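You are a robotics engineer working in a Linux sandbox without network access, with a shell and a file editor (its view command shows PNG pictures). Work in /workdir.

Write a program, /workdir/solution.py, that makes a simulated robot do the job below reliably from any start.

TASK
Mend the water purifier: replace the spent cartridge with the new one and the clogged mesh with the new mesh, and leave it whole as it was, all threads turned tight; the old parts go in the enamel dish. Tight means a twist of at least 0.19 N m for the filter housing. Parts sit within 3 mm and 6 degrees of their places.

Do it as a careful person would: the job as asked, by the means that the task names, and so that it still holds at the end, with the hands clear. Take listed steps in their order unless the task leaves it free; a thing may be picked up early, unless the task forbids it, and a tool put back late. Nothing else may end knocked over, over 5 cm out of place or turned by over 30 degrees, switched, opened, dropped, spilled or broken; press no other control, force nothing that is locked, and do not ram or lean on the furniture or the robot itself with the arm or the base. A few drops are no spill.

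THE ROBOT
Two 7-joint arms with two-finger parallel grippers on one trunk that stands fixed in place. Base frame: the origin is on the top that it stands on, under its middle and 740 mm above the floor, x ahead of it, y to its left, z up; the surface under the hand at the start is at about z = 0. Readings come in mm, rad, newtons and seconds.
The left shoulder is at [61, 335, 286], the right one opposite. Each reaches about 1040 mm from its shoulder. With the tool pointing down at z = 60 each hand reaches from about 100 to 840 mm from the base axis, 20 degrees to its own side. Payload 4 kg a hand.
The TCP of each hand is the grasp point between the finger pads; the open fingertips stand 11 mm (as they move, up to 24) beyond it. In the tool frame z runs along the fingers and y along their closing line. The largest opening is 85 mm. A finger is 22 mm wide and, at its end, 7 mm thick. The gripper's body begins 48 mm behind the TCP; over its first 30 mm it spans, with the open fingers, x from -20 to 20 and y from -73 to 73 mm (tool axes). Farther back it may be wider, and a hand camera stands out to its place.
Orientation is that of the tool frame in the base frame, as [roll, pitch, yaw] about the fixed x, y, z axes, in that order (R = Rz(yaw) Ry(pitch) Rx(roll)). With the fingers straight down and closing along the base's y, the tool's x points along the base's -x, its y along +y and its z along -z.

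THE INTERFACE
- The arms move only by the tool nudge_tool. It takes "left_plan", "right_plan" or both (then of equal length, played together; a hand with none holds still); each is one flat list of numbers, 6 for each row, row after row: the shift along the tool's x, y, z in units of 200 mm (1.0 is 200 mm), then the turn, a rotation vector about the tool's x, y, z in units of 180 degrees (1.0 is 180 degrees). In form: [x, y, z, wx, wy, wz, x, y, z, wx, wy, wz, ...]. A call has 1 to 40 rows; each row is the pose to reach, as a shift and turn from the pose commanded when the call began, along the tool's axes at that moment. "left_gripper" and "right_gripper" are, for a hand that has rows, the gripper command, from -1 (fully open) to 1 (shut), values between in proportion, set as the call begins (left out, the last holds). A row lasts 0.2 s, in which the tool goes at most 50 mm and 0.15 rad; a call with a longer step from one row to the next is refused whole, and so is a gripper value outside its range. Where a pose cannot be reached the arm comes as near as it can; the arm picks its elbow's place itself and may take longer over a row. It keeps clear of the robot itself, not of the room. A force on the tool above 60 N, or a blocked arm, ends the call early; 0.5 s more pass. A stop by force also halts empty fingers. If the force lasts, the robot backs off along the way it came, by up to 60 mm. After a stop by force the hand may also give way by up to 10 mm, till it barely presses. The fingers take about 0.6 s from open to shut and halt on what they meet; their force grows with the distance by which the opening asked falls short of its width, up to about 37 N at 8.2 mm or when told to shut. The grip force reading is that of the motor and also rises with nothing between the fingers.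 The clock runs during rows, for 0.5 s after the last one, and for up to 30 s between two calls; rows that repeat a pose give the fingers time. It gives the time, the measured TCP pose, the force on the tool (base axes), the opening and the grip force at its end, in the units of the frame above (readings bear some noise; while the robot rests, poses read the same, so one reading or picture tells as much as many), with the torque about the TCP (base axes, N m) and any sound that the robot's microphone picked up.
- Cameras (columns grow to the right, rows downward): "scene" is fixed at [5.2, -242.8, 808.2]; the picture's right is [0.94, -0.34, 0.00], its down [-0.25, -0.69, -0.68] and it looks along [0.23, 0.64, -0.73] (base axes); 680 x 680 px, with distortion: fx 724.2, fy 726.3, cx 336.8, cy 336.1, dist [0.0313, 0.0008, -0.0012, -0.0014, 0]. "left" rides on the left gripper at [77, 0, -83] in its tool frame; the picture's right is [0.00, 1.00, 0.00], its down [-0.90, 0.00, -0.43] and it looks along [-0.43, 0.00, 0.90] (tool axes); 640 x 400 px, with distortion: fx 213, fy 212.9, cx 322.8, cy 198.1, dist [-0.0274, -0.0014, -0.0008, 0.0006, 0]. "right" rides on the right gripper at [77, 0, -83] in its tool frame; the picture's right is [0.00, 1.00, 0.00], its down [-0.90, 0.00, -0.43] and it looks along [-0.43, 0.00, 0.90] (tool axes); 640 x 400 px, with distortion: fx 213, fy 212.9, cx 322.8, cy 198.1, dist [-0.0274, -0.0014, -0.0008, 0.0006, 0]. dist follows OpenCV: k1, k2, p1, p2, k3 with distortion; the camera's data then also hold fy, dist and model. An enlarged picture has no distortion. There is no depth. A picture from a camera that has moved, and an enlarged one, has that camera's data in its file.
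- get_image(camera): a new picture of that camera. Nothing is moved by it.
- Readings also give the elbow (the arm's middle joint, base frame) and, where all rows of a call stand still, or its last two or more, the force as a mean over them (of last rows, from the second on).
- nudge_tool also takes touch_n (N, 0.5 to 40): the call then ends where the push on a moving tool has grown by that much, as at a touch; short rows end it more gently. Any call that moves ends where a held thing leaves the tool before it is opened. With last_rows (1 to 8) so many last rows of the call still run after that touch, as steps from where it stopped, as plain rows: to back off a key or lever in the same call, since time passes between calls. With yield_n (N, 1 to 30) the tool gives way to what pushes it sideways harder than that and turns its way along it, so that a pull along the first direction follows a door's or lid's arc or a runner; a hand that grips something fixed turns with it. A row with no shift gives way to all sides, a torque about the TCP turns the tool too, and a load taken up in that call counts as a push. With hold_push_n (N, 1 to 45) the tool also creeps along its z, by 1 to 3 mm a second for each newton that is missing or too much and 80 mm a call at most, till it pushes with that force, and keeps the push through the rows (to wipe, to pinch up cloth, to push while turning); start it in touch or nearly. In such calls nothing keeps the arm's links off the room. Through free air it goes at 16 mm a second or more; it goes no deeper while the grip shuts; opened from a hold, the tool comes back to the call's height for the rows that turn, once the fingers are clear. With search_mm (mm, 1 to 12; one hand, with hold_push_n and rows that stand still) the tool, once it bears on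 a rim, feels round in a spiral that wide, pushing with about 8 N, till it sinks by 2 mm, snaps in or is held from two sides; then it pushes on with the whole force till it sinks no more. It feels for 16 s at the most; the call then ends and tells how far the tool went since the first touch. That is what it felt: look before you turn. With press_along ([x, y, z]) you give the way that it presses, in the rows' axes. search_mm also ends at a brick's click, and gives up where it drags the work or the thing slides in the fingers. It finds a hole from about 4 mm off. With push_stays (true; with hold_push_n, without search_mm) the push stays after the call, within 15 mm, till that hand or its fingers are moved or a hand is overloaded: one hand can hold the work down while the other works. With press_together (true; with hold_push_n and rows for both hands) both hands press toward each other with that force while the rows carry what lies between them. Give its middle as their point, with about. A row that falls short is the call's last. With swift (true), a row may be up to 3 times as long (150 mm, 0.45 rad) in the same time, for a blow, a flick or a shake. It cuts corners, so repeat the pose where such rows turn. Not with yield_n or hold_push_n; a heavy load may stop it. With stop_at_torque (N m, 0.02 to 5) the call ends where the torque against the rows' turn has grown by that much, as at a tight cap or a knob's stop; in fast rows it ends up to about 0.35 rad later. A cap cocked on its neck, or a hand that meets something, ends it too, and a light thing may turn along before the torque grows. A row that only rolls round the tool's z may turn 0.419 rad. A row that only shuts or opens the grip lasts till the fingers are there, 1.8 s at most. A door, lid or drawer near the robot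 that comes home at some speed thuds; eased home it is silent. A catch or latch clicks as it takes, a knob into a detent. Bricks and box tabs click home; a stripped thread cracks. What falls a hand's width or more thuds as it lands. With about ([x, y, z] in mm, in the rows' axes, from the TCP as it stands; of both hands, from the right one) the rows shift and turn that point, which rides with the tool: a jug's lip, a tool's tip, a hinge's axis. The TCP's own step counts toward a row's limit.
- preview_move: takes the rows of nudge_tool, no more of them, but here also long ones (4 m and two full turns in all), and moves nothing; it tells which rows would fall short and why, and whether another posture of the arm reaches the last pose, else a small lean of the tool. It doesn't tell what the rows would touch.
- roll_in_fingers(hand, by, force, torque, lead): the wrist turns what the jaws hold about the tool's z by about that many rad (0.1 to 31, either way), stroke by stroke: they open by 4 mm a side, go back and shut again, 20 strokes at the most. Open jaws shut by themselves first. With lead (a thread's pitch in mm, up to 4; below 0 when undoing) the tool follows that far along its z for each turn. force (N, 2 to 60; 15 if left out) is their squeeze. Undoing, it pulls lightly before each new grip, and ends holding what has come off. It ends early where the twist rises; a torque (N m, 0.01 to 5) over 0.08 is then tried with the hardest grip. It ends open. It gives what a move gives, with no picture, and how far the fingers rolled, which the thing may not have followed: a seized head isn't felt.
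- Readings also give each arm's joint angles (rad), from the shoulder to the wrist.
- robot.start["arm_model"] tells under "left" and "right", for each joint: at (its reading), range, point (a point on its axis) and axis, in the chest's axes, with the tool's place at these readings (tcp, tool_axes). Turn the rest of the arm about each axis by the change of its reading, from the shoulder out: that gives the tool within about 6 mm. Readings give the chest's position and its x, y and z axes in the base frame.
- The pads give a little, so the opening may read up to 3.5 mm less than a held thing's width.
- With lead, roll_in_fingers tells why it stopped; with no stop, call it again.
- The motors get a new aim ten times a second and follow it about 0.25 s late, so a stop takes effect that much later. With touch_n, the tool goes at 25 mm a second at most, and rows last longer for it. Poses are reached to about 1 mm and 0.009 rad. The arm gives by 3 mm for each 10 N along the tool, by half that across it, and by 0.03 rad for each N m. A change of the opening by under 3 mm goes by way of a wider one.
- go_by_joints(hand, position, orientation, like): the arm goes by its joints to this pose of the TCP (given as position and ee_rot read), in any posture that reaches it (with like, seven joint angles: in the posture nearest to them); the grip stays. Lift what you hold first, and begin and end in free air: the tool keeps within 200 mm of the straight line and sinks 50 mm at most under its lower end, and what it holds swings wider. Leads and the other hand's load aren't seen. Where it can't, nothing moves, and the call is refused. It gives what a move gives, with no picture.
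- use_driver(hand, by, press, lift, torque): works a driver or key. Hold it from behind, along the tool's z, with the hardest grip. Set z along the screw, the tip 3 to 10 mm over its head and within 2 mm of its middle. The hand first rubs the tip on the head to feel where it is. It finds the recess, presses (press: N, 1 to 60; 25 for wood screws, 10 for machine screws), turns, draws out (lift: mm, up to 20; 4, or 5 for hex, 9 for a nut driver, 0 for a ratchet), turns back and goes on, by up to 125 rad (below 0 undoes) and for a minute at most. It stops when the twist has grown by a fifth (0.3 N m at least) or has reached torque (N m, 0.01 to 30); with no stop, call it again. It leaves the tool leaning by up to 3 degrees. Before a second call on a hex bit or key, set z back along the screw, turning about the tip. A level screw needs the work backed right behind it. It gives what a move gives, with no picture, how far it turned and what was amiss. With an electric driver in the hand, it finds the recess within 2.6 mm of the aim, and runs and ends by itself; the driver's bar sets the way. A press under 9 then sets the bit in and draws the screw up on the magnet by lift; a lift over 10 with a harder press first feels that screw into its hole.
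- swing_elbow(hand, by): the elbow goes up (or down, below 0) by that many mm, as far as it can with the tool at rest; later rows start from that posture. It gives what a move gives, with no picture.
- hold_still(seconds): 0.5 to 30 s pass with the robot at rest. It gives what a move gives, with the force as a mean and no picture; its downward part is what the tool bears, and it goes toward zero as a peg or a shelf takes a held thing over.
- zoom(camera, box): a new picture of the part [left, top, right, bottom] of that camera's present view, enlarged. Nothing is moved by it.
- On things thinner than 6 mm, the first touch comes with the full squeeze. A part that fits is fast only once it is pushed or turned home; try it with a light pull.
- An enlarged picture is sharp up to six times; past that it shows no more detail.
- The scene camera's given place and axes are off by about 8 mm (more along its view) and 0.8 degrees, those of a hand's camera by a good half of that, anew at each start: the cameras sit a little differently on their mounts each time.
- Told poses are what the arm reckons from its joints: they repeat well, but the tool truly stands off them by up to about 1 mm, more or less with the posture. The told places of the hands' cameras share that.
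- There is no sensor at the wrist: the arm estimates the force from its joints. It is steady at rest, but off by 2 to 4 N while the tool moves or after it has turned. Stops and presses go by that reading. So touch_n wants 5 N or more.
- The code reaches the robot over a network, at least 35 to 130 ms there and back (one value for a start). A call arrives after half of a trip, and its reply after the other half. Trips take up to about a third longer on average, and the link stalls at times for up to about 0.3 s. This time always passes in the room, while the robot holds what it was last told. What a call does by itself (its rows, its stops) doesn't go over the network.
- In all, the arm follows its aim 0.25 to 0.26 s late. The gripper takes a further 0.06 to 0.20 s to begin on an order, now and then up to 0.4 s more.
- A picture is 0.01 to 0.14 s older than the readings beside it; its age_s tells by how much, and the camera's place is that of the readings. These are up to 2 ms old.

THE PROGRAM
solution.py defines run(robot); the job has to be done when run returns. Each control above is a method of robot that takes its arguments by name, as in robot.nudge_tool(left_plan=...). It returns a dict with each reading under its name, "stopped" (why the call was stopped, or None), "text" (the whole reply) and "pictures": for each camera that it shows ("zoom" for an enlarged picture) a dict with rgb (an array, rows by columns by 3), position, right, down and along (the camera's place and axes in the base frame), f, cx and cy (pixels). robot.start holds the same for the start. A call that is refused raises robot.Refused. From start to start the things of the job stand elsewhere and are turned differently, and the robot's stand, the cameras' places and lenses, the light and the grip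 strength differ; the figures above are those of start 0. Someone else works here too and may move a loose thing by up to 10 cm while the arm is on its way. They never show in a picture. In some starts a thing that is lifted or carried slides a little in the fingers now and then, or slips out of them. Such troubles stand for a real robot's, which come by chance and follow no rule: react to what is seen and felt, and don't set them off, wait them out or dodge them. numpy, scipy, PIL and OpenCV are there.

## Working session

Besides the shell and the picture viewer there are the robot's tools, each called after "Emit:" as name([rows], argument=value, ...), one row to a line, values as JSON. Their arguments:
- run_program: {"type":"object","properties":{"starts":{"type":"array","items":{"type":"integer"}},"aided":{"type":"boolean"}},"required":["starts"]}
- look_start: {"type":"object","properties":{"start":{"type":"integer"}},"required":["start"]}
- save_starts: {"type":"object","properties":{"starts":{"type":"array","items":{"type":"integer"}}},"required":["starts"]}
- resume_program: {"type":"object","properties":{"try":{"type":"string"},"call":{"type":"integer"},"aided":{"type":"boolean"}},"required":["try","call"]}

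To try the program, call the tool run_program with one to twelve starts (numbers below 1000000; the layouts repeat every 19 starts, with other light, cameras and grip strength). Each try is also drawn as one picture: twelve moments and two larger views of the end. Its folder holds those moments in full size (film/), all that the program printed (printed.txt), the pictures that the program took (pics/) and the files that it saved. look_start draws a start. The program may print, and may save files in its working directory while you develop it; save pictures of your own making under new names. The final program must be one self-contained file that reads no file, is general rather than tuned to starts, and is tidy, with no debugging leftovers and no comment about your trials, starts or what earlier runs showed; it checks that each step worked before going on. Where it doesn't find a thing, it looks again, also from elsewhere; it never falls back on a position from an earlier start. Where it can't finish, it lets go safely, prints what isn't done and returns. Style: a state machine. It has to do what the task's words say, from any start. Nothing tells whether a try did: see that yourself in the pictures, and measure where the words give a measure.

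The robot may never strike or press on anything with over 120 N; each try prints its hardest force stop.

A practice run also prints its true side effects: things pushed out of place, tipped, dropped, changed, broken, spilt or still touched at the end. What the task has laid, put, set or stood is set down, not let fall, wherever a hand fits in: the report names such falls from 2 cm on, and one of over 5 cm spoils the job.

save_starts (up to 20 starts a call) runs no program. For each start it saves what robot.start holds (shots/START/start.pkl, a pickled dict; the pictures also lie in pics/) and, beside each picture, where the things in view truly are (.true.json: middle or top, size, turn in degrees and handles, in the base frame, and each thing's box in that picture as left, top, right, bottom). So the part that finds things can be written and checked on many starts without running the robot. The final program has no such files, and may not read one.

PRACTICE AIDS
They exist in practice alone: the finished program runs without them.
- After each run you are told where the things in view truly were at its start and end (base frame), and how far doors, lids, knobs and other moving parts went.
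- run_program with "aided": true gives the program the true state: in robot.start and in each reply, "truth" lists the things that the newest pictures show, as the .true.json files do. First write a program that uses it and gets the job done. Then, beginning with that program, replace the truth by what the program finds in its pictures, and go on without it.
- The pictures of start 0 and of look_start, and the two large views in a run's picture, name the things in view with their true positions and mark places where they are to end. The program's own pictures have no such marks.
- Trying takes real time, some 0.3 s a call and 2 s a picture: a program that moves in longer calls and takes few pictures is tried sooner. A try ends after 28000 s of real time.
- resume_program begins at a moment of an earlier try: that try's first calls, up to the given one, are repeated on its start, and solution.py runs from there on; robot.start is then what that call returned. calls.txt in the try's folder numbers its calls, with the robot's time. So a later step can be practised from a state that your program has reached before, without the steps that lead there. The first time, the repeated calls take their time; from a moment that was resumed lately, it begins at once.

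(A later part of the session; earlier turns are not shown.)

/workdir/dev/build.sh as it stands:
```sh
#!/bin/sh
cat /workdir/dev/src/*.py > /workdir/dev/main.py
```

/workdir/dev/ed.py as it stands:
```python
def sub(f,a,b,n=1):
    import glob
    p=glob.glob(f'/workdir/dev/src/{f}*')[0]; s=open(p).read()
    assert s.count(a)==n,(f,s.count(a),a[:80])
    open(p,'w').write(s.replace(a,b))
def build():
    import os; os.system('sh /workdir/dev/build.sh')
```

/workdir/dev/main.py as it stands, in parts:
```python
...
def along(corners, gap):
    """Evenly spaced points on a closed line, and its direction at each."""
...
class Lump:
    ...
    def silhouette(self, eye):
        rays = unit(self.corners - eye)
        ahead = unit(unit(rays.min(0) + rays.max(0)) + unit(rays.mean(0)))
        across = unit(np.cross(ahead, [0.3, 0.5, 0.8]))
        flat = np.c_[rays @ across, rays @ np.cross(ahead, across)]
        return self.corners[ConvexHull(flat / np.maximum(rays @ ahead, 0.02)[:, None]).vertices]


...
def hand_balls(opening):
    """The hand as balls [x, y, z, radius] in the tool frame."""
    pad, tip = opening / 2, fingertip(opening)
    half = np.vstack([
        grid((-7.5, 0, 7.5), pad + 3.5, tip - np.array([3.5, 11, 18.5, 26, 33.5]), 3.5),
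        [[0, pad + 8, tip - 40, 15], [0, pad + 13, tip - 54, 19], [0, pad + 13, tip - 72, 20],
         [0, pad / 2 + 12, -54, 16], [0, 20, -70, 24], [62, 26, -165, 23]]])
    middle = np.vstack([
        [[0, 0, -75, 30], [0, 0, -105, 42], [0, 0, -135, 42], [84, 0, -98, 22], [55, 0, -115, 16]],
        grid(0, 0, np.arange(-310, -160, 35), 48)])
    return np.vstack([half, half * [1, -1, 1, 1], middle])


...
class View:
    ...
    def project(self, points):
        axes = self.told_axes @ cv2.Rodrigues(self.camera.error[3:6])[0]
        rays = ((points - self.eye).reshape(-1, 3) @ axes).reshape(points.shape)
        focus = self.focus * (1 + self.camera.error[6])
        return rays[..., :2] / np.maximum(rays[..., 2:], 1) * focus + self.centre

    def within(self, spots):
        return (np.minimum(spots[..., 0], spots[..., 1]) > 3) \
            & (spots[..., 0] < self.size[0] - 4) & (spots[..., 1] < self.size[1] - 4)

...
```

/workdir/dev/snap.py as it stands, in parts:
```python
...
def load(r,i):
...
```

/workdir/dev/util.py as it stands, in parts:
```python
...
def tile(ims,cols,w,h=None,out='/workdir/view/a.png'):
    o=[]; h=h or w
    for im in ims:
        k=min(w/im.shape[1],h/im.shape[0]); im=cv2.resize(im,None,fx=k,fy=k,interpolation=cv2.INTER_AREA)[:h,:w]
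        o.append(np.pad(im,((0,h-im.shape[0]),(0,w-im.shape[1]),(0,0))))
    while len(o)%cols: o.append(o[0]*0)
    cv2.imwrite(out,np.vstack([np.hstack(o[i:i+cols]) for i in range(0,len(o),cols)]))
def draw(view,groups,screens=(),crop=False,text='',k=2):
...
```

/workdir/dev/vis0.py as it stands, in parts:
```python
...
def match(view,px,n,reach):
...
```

View /workdir/view/a.png

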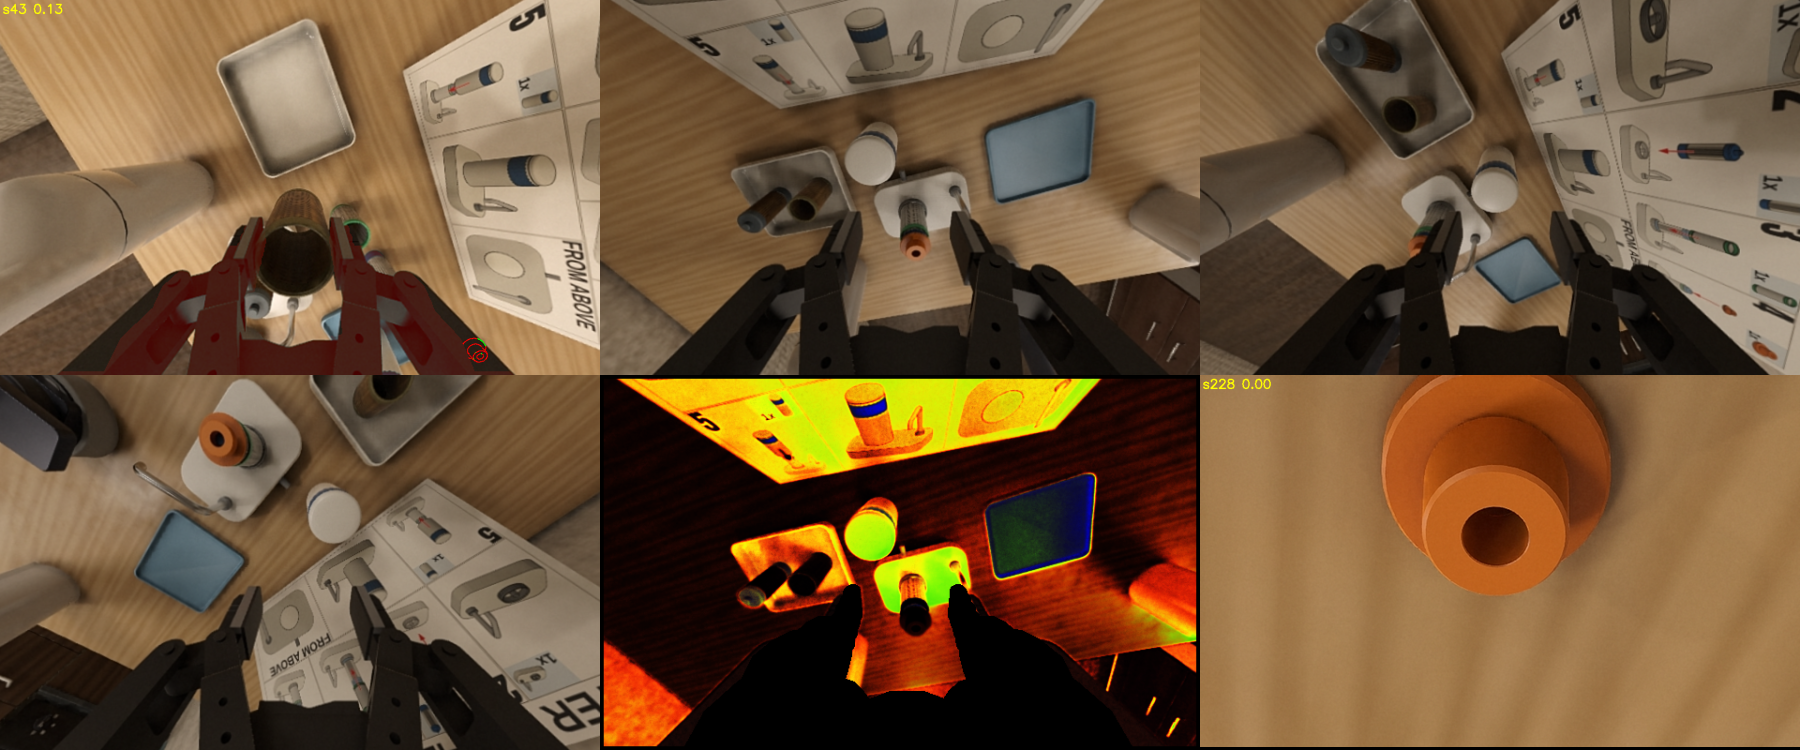

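```bash
cd /workdir/dev
python - <<'E'
from ed import *
sub('a',"""         [0, pad / 2 + 12, -54, 16], [0, 20, -70, 24], [62, 26, -165, 23]]])""",
"""         [0, pad / 2 + 12, -54, 16], [0, 20, -70, 24], [0, 0.55 * pad + 35, tip - 66, 17],
         [0, 0.15 * pad + 52, tip - 85, 18], [62, 26, -165, 23]]])""")
build()
E
python - <<'E'
from snap import *
import re
ims=[]; seen=set()
for l in open('/workdir/runs/017_start18/log.txt'):
    m=re.match(r'\s*\d+ s(\d+) refresh',l)
    if m:
        d=load('017_start18',int(m[1])); v=d['views'][0]; w=round(v.tool[2]/9)
        if w in seen or w not in (3,5,7,9): continue
        seen.add(w); ims.append(draw(v,[],text=str(v.tool[2])))
d=load('017_start18',1); st=d['table'].stand
for v in d['views']:
    im=draw(v,[])
    for s in st.solids[:5]:
        px=v.project(along(s.silhouette(v.eye),4)[0])
        for q in px[v.within(px)]: cv2.circle(im,tuple((q*2).astype(int)),2,(0,255,0),-1)
    ims.append(im)
tile(ims[:9],3,600,375)
E
```

```text
(no output)
```

View /workdir/view/a.png

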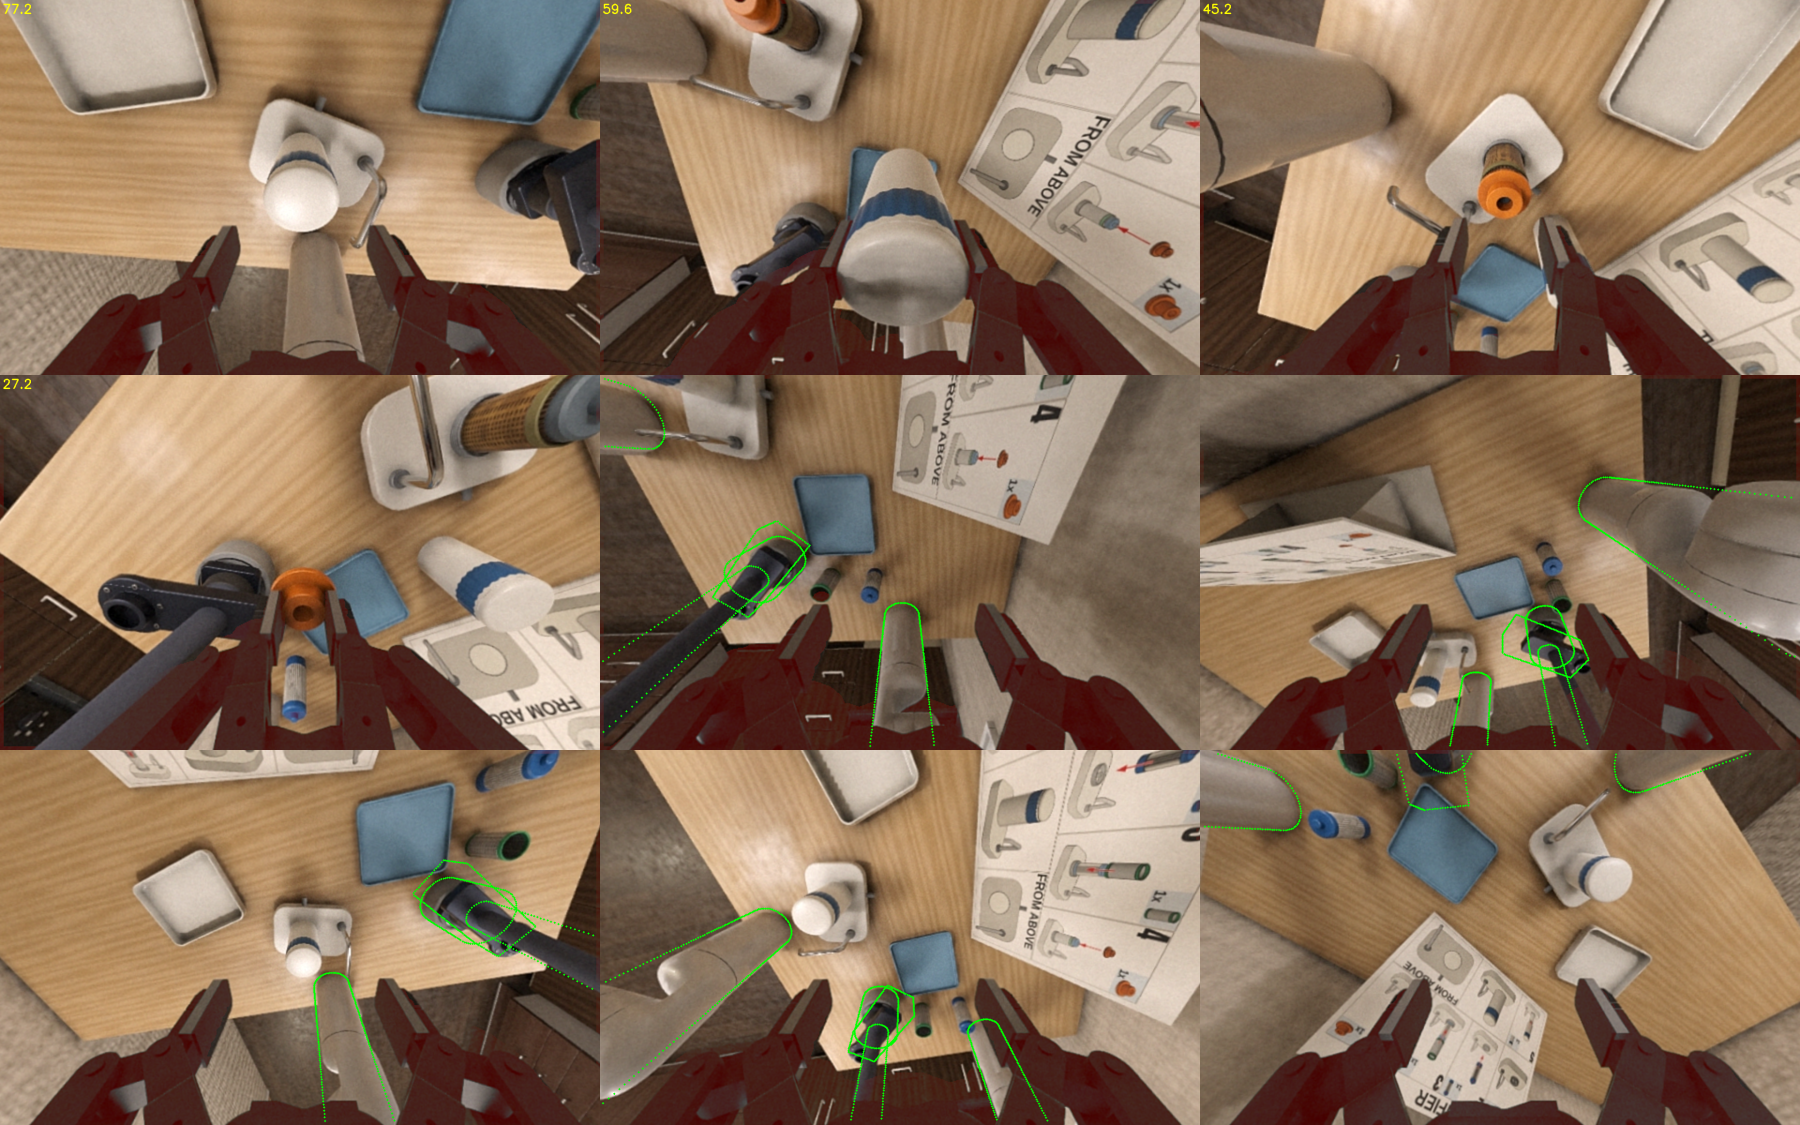

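```bash
cd /workdir/dev; wc -l src/*.py; cat ed.py wrap.py sum.sh build.sh
```

```text
  326 src/a_shapes.py
  330 src/b_vision.py
  219 src/c_arm.py
  332 src/d_room.py
  435 src/e_job.py
 1642 total
def sub(f,a,b,n=1):
    import glob
    p=glob.glob(f'/workdir/dev/src/{f}*')[0]; s=open(p).read()
    assert s.count(a)==n,(f,s.count(a),a[:80])
    open(p,'w').write(s.replace(a,b))
def build():
    import os; os.system('sh /workdir/dev/build.sh')
"""dev wrapper: logs calls, fits and truth; saves snapshots"""
import sys, time, pickle, copy, traceback, os, shutil
import numpy as np, cv2
sys.path.insert(0,'/workdir/dev')
import main as M
from scipy.spatial.transform import Rotation as Rot
NAMES={'new cartridge':'cartridge','new mesh':'mesh','leaflet':'water purifier leaflet','purifier':'purifier foot'}
f=lambda v,d=1:'['+','.join(f'{a:.{d}f}' for a in v)+']'
class Robot:
    def __init__(s,r,log): s.r=r; s.start=r.start; s.Refused=r.Refused; s.log=log; s.n=0; s.truth={}; s.t=0; s.note(r.start); s.job=None
    def note(s,r):
        s.t=r.get('t',s.t)
        for o in r.get('truth') or []:
            if 'centre' in o: s.truth[o['name']]=dict(o,n=s.n)
    def __getattr__(s,name):
        def call(**k):
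            s.n+=1
            try: r=getattr(s.r,name)(**k)
            except s.r.Refused as e: s.log(f'#{s.n} {name} REFUSED {str(e)[:300]}'); raise
            s.note(r); h=s.job.arm.hand if s.job else 'right'
            ex={a:b for a,b in r.items() if not(a.startswith(('left_','right_','chest','stopped ','stops so')) or a in('text','pictures','truth','t') or 'joints allow' in a) and b is not None}
            if name=='preview_move':
                if any('fall short' in a for a in r): s.log(f'#{s.n} preview SHORT {str(ex)[:400]}')
            elif h+'_position' in r:
                R=Rot.from_euler('xyz',r[h+'_ee_rot']).as_matrix(); o={a.replace(h+'_',''):(len(b)//6 if a.endswith('plan') else round(b,2)) for a,b in k.items() if a.endswith('plan') or isinstance(b,(int,float))}
                s.log(f"  #{s.n} {name[:5]} {str(o).replace(' ','').replace(chr(39),'')} {f(r[h+'_position'])} h{np.arctan2(R[0,1],-R[1,1]):.3f} l{np.arctan2(-R[2,0],-R[2,2]):.3f} F{f(r.get(h+'_mean force',r[h+'_wrist_force']))} Tz{r[h+'_wrist_torque'][2]} w{r[h+'_grip_width']} q3 {r[h+'_joint angles'][2]:.2f} "+(str(ex).replace("the force on the tool changed by as much as was asked; the commanded pose now lies on the row's line, as far along as the tool got",'touch')[:300] if ex else ''))
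            return r
        return call
def slim(v):
    v=copy.copy(v); v.slopes={}; v.likenesses={}; v.__dict__.pop('clear',None); v.rgb=None; return v
def instrument(robot):
    out=open('log.txt','w'); t0=time.time(); os.makedirs('snap',exist_ok=True); shutil.copy('/workdir/dev/main.py','main_used.py')
    def log(x): out.write(f'{rb.t:5.0f} {x}\n'); out.flush()
    rb=Robot(robot,log); count=[0,0]; depth=[0]
    def err(t):
        o=rb.truth.get(NAMES.get(t.name,t.name))
        if not o: return ''
        m=t.world([20,2.5,56]) if t.name=='purifier' else t.middle
        return f" err{f(m-o['centre'])} tilt{o['tilt']}"+(f" yaw{o['yaw']:.0f}" if not isinstance(t,M.Part) else '')+('' if o['n']==rb.n else '(old)')
    def desc(t): return f"{t.name} {f(t.place)} "+(f"ax{f(t.axes[:,2],3)}" if isinstance(t,M.Part) else f"yaw{np.degrees(M.bearing(t.axes[:,0])):.1f}")+err(t)
    def snap(kind,**k):
        count[0]+=1; k['views']=[slim(v) for v in k['views']]; pickle.dump(dict(k,kind=kind,truth=rb.truth,n=rb.n),open(f'snap/s{count[0]:03d}.pkl','wb')); return count[0]
    look=M.Arm.look
    def look2(self,*a,**k):
        v=look(self,*a,**k); count[1]+=1; v.file=f'v{count[1]:03d}.png'; v.tool=(self.place,self.axes,self.opening); cv2.imwrite('snap/'+v.file,v.rgb[:,:,::-1]); return v
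    M.Arm.look=look2
    st=lambda things:[(t.name,t.place.copy(),t.axes.copy()) for t in things]
    fit,search,cal=M.fit,M.search,M.calibrate
    def fit2(body,views,screens,span):
        if depth[0]: return fit(body,views,screens,span)
        i=snap('fit',things=st(body.things),pivot=body.pivot,frame=body.frame,views=views,screens=st(screens),span=span,by=sys._getframe(1).f_code.co_name); p=body.things[0].place
        q=fit(body,views,screens,span); log(f's{i} {sys._getframe(1).f_code.co_name} {views[-1].file[:4]} q{q:.2f} d{f((body.things[0].place-p)@body.frame)} '+desc(body.things[0])+(' | '+body.things[-1].name+err(body.things[-1]) if len(body.things)>1 else '')); return q
    def search2(things,views,screens,options):
        i=snap('search',things=st(things),views=views,screens=st(screens)); depth[0]+=1; t=time.time()
        q=search(things,views,screens,options); depth[0]-=1; log(f's{i} SEARCH {len(views)} views q{f(q,2)} {time.time()-t:.0f}s '+desc(things[0])); return q
    def cal2(camera,things,views,screens):
        i=snap('cal',things=st(things),views=views,screens=st(screens)); depth[0]+=1
        q=cal(camera,things,views,screens); depth[0]-=1; log(f's{i} CAL {len(views)} q{q:.2f} {f(camera.error*[1,1,1,1e3,1e3,1e3,1e3])} '+desc(things[-1])); return q
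    M.fit,M.search,M.calibrate=fit2,search2,cal2
    for s in M.State:
        n=s.name.lower()
        if hasattr(M.Job,n) and n!='choose':
            def mk(fn,n):
                def g(self):
                    log(f'== {n.upper()} {self.part.name if self.part else ""} (after call {rb.n}, real {time.time()-t0:.0f}s)')
                    r=[(o,o.robot) for o in (self,self.arm,self.idle)]; ov=self.table.overviews
                    for o,_ in r: o.robot=None
                    self.table.overviews=[slim(v) for v in ov]; pickle.dump(self,open(f'snap/job{rb.n:04d}_{n}.pkl','wb')); self.table.overviews=ov
                    for o,x in r: o.robot=x
                    try: return fn(self)
                    except M.Setback as e: log(f'!! SETBACK {e}'); raise
                return g
            setattr(M.Job,n,mk(getattr(M.Job,n),n))
    return rb,log
def run(robot,job_file=None,state=None,hook=None):
    rb,log=instrument(robot)
    try:
        if job_file:
            job=pickle.load(open(job_file,'rb')); r=robot.hold_still(seconds=.5)
            for o in (job,job.arm,job.idle): o.robot=rb
            job.arm.reading=job.idle.reading=r; job.arm.sync()
            for v in job.table.overviews: v.rgb=cv2.imread(os.path.dirname(job_file)+'/'+v.file)[:,:,::-1].copy()
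            first=[state or 'CHOOSE']; prep=M.Job.prepare
            M.Job.prepare=lambda self:M.State[first.pop()] if first else prep(self)
        else: job=M.Job(rb)
        rb.job=job
        if hook: hook(job,rb,log)
        job.run(); log('END '+str(job.undone()))
    except Exception: log('CRASH '+traceback.format_exc())
    print(' '*3000)
#!/bin/sh
# summary of a batch: sum.sh 017
for d in $(ls -d /workdir/runs/$1_start* | sort -V); do echo "--- $(basename $d): $(grep -E 'END|CRASH' $d/log.txt | cut -c1-200) previews short: $(grep -c 'preview SHORT' $d/log.txt)"; grep -E '!!|REFUSED' $d/log.txt | cut -c1-130; grep -A30 CRASH $d/log.txt | tail -6; done
#!/bin/sh
cat /workdir/dev/src/*.py > /workdir/dev/main.py
```

```bash
cd /workdir/dev; cat src/a_shapes.py
```

```text
"""Mends the water purifier.

One hand does the work while the other waits high up. The hand's camera finds each thing by its
colours and then measures it by fitting the outline of a small model; the camera's mount is first
calibrated on the purifier. A state machine (class Job) then takes the purifier apart, stands the
old parts in the enamel dish, builds it up with the new ones and turns the housing tight.

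Lengths are in mm and angles in rad. A pose of the tool is [x, y, z, heading, lean]: the heading
points to the camera's side, and the lean tips the wrist that way about the level closing line.
"""
from contextlib import suppress
from enum import Enum, auto
from functools import cached_property

import cv2
import numpy as np
from scipy.spatial import ConvexHull
from scipy.spatial.transform import Rotation

UP = np.array([0.0, 0.0, 1.0])
FULL_TURN = 2 * np.pi


# ---------------------------------------------------------------- geometry

def unit(vectors):
    return vectors / np.maximum(np.linalg.norm(vectors, axis=-1, keepdims=True), 1e-9)


def wrap(angle):
    return (angle + np.pi) % FULL_TURN - np.pi


def bearing(vectors):
    return np.arctan2(vectors[..., 1], vectors[..., 0])


def toward(angle):
    return np.stack([np.cos(angle), np.sin(angle), np.zeros_like(angle)], -1)


def apart(a, b):
    """The distance between places as seen from above."""
    return np.linalg.norm(a[..., :2] - b[..., :2], axis=-1)


def turned(heading, tilt=0.0):
    return Rotation.from_euler("ZY", np.stack(np.broadcast_arrays(heading, tilt), -1)).as_matrix()


def grid(*ranges):
    return np.stack(np.meshgrid(*ranges, indexing="ij"), -1).reshape(-1, len(ranges)).astype(float)


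def loop(radius, height, half=(0, 0), at=(0, 0), count=48):
    """The corners of a level circle or, with half, of a rectangle rounded by that circle."""
    way = toward((np.arange(count) + 0.5) * FULL_TURN / count)
    return radius * way + np.sign(way) * [*half, 0] + [*at, height]


def along(corners, gap):
    """Evenly spaced points on a closed line, and its direction at each."""
    sides = np.roll(corners, -1, 0) - corners
    ends = np.r_[0, np.cumsum(np.linalg.norm(sides, axis=1))]
    marks = np.arange(gap / 2, ends[-1], gap)
    side = np.searchsorted(ends, marks) - 1
    ways = unit(sides)[side]
    return corners[side] + ways * (marks - ends[side])[:, None], ways


class Lump:
    """A convex solid."""

    def __init__(self, *corners):
        self.corners = np.vstack(corners)
        faces = np.unique(ConvexHull(self.corners).equations.round(5), axis=0)
        self.normals, self.offsets = faces[:, :3], faces[:, 3]
        self.low, self.high = self.corners.min(0), self.corners.max(0)

    def gap(self, points):
        """How far the points are from the solid, at least."""
        gap = np.linalg.norm(points - np.clip(points, self.low, self.high), axis=-1)
        near = gap < 80
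        by_faces = (points[near] @ self.normals.T + self.offsets).max(-1)
        gap[near] = np.where(by_faces > 0, np.maximum(by_faces, gap[near]), by_faces)
        return gap

    def hides(self, points, eye):
        rays = eye - points + 1e-6
        box = np.array([self.low - points, self.high - points]) / rays
        hidden = np.maximum(box.min(0).max(1), 0) < box.max(0).min(1)
        rates = self.normals @ rays[hidden].T
        crossing = (-0.15 - self.offsets[:, None] - self.normals @ points[hidden].T) / rates
        hidden[hidden] = crossing.max(0, where=rates < 0, initial=0) < crossing.min(0, where=rates > 0, initial=1)
        return hidden

    def silhouette(self, eye):
        rays = unit(self.corners - eye)
        ahead = unit(unit(rays.min(0) + rays.max(0)) + unit(rays.mean(0)))
        across = unit(np.cross(ahead, [0.3, 0.5, 0.8]))
        flat = np.c_[rays @ across, rays @ np.cross(ahead, across)]
        return self.corners[ConvexHull(flat / np.maximum(rays @ ahead, 0.02)[:, None]).vertices]


def lathe(*profile, **rectangle):
    return Lump(*[loop(radius, height, **rectangle) for radius, height in profile])


# ---------------------------------------------------------------- the things of the job

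WOOD = (180, 134, 84)
WHITE = (190, 175, 158)
TRAY_BLUE = (105, 135, 148)
BAND_BLUE = (48, 70, 95)
CAP_BLUE = (48, 88, 140)
GREEN = (48, 100, 52)
ORANGE = (200, 95, 35)
PLEATS = (150, 128, 105)
WIRE = (100, 82, 62)
FADED_BLUE = (95, 115, 130)
OLIVE = (85, 85, 45)
SILT = (90, 68, 42)
GREY = (100, 95, 92)


class Thing:
    """A rigid thing: its model in its own frame and, once it is found, its place and axes.

    Its outline is that of the lumps plus the lines; fittings only hide and obstruct. The paint
    lists (colour, spots, their normals), with the most telling colour first.
    """

    def __init__(self, name, lumps=(), lines=(), fittings=(), paint=(), gap=1.0):
        self.name, self.lumps, self.lines, self.paint, self.step = name, lumps, lines, paint, gap
        self.solids = [*lumps, *fittings]
        self.place, self.axes = np.zeros(3), np.eye(3)
        corners = np.vstack([*lines, *[solid.corners for solid in self.solids]])
        self.low, self.high = corners.min(0), corners.max(0)

    def world(self, points):
        return np.asarray(points, float) @ self.axes.T + self.place

    def local(self, points):
        return (points - self.place) @ self.axes

    @property
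    def middle(self):
        return self.world((self.low + self.high) / 2)

    def gap(self, points):
        points = self.local(points)
        return np.min([solid.gap(points) for solid in self.solids], 0)

    def covers(self, points, margin=0):
        """Whether the points lie over its footprint, widened by the margin."""
        points = self.local(points)
        return ((points > self.low - margin) & (points < self.high + margin))[..., :2].all(-1)

    def hides(self, points, eye):
        hidden = np.zeros(len(points), bool)
        miss = np.linalg.norm(np.cross(unit(points - eye), self.middle - eye), axis=1)
        near = miss < np.linalg.norm(self.high - self.low) / 2
        if near.any():
            points, eye = self.local(points[near]), self.local(eye)
            hidden[near] = np.any([solid.hides(points, eye) for solid in self.solids], 0)
        return hidden

    def edges(self, eye):
        lines = [*self.lines, *[lump.silhouette(self.local(eye)) for lump in self.lumps]]
        points, ways = map(np.vstack, zip(*[along(line, self.step) for line in lines]))
        return self.world(points), ways @ self.axes.T


class Part(Thing):
    """A round part of the purifier, with its origin in the middle of its underside.

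    seat is the height of that origin in the purifier; the fingers take it at the height grip,
    where it has that width, and stay above the height ledge.
    """

    def __init__(self, name, seat, grip, width, ledge=0, **model):
        super().__init__(name, **model)
        self.seat, self.grip, self.width, self.ledge = seat, grip, width, ledge
        self.radius, self.height = self.high[0], self.high[2]

    @property
    def top(self):
        return max(self.world(lump.corners)[:, 2].max() for lump in self.lumps)


def coat(colour, sides=(), tops=(), bottoms=()):
    """Paint on rings (radius, height) that face outward, up and down."""
    spots = [loop(*ring, count=10) for ring in (*sides, *tops, *bottoms)]
    facing = [(1, 0)] * len(sides) + [(0, 1)] * len(tops) + [(0, -1)] * len(bottoms)
    return colour, np.vstack(spots), np.vstack([loop(*ring, count=10) for ring in facing])


def patch(colour, *spots):
    spots = np.vstack(spots)
    return colour, spots, np.tile(UP, (len(spots), 1))


def make_cartridge(name, caps, pleats):
    return Part(
        name, seat=30, grip=82, width=38,
        lumps=[lathe((18.9, 0), (18.9, 89.9), (16.8, 92)), lathe((6, 92), (6, 99.3), (4.3, 101))],
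        lines=[loop(18.9, 81.5), loop(18.9, 14), loop(18.9, 89.9), loop(16.8, 92), loop(6, 99.3), loop(4.3, 101)],
        paint=[coat(caps, [(19, 7), (19, 87)], [(12, 92)], [(13, 0)]),
               coat(pleats, [(19, 25), (19, 48), (19, 70)])])


def make_mesh(name, rings, wire):
    return Part(
        name, seat=30, grip=71, width=44,
        lumps=[lathe((21.9, 0), (21.9, 79))],
        lines=[loop(19.6, 79), loop(20.7, 80), loop(21.8, 80), loop(21.9, 72.2), loop(21.9, 7.8), loop(20.3, 0)],
        paint=[coat(rings, [(22, 4), (22, 76)], [(20.8, 80)], [(20.8, 0)]),
               coat(wire, [(22, 20), (22, 40), (22, 60)])])


def make_retainer():
    return Part(
        "retainer", seat=122, grip=12, width=28, ledge=6.5,
        lumps=[lathe((21.3, 0), (22.1, 0.8), (22.1, 4.5), (21.3, 5.3)),
               lathe((14, 5.3), (14, 17.2), (13.2, 18))],
        lines=[loop(13.2, 18), loop(6.3, 18), loop(6.3, 0)],
        paint=[coat(ORANGE, [(14, 12)], [(10, 18), (19, 5.3)], [(10, 0), (19, 0)])])


def make_housing():
    dome = [(22.4 + 7.8 * np.cos(a), 117.7 + 6.3 * np.sin(a)) for a in np.linspace(0, np.pi / 2, 6)]
    return Part(
        "filter housing", seat=39, grip=100, width=60, gap=1.3,
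        lumps=[lathe((30.2, 0), *dome)], lines=[loop(30.3, 83.7), loop(30.3, 108.2)],
        paint=[coat(BAND_BLUE, [(30, 94), (30, 103)]),
               coat(WHITE, tops=[(21, 124)]),
               coat(PLEATS, [(30, 15), (30, 45), (30, 75)])])


def make_neck():
    return Thing(
        "neck",
        lumps=[lathe((26, 30), (25.7, 40.8))],
        lines=[loop(25.4, 42.5), loop(24.3, 42.5), loop(22.5, 40.8), loop(5.9, 43.2), loop(3.9, 45.2)],
        paint=[coat(GREY, tops=[(20, 42)])])


def make_foot():
    plan = dict(half=(55, 28), at=(20, 0))
    return Thing(
        "purifier", gap=3,
        lumps=[lathe((27.5, 0), (30, 2.5), (30, 27.5), (27.5, 30), **plan)],
        fittings=[lathe((10, 30), (10, 112), at=(80, 20)), Lump(grid((76, 97), (-72, 20), (70, 112)))],
        paint=[patch(WHITE, along(loop(20, 30, **plan), 25)[0]),
               patch(WOOD, along(loop(46, 15, **plan), 25)[0])])


def make_tray(name, colour, length, height):
    x, y = length / 2, 75
    plan = dict(half=(x - 16, y - 16))
    walls = [Lump(grid((-x + 6, x - 6), (side * y, side * (y - 4)), (0, height - 1))) for side in (-1, 1)]
    walls += [Lump(grid((side * x, side * (x - 4)), (-y + 6, y - 6), (0, height - 1))) for side in (-1, 1)]
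    tray = Thing(
        name, gap=3, fittings=walls,
        paint=[patch(colour, along(loop(4, height / 2, **plan), 35)[0], grid((-30, 30), (-25, 25), 4)),
               patch(WOOD, along(loop(22 + height / 3, height / 2, **plan), 25)[0])])
    tray.lumps = [lathe((12, 0), (16, 5), (16, height), **plan)]
    return tray


def make_leaflet():
    def sheet(across, upward):
        return np.array([[x, -96.5 + 148.5 * v, 265 * v] for x, v in grid(across, upward)])

    return Thing(
        "leaflet", gap=6, lines=[sheet((-210, 210), (0, 1))[[0, 1, 3, 2]]],
        fittings=[Lump(sheet((-210, 210), (0, 1)), grid((-210, 210), 96.5, 0))],
        paint=[patch(WHITE, sheet(np.linspace(-195, 195, 6), (0.05, 0.4, 0.8))),
               patch(WOOD, grid(np.linspace(-200, 200, 9), -112, 0), sheet((-228, 228), (0, 0.1, 0.2)))])


def make_wall():
    """The space behind the leaflet, in the leaflet's frame."""
    return Thing("wall", fittings=[Lump(grid((-900, 900), (110, 600), (0, 1000)))])


def make_stand(shoulders, waiting):
    """What stands of the robot among the things: its mast, its columns and the waiting hand."""
    mast = [lathe((50, 0), (50, 110)), Lump(grid((-70, 110), (-35, 35), (70, 125))),
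            lathe((24, 110), (24, 900), at=(10, 0))]
    columns = [lathe((48, 0), (48, 340), at=shoulder[:2]) for shoulder in shoulders]
    hand = Lump(waiting + grid((-300, 70), (-90, 90), (-30, 300)))
    return Thing("stand", fittings=[*mast, *columns, hand])


def fingertip(opening):
    """How far the fingertips stand beyond the TCP."""
    return 24 - 13 * (np.clip(opening, 0, 85) / 85) ** 2.4


def hand_balls(opening):
    """The hand as balls [x, y, z, radius] in the tool frame."""
    pad, tip = opening / 2, fingertip(opening)
    half = np.vstack([
        grid((-7.5, 0, 7.5), pad + 3.5, tip - np.array([3.5, 11, 18.5, 26, 33.5]), 3.5),
        [[0, pad + 8, tip - 40, 15], [0, pad + 13, tip - 54, 19], [0, pad + 13, tip - 72, 20],
         [0, pad / 2 + 12, -54, 16], [0, 20, -70, 24], [0, 0.55 * pad + 35, tip - 66, 17],
         [0, 0.15 * pad + 52, tip - 85, 18], [62, 26, -165, 23]]])
    middle = np.vstack([
        [[0, 0, -75, 30], [0, 0, -105, 42], [0, 0, -135, 42], [84, 0, -98, 22], [55, 0, -115, 16]],
        grid(0, 0, np.arange(-310, -160, 35), 48)])
    return np.vstack([half, half * [1, -1, 1, 1], middle])


def hand_hulls(opening):
    """What the camera sees of the hand, as clouds of points in the tool frame."""
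    balls = hand_balls(opening)
    balls = balls[balls[:, 2] > -80]
    sphere = np.vstack([loop(np.cos(a), np.sin(a), count=12) for a in np.linspace(-1.4, 1.4, 7)])
    hulls = balls[:, None, :3] + sphere * (balls[:, None, 3:] + 2)
    finger = abs(balls[:, 1]) > opening / 2
    side = np.sign(balls[finger, 1:2])
    hulls[finger, :, 1] = side * np.maximum(side * hulls[finger, :, 1], opening / 2 - 0.5)
    return hulls
```

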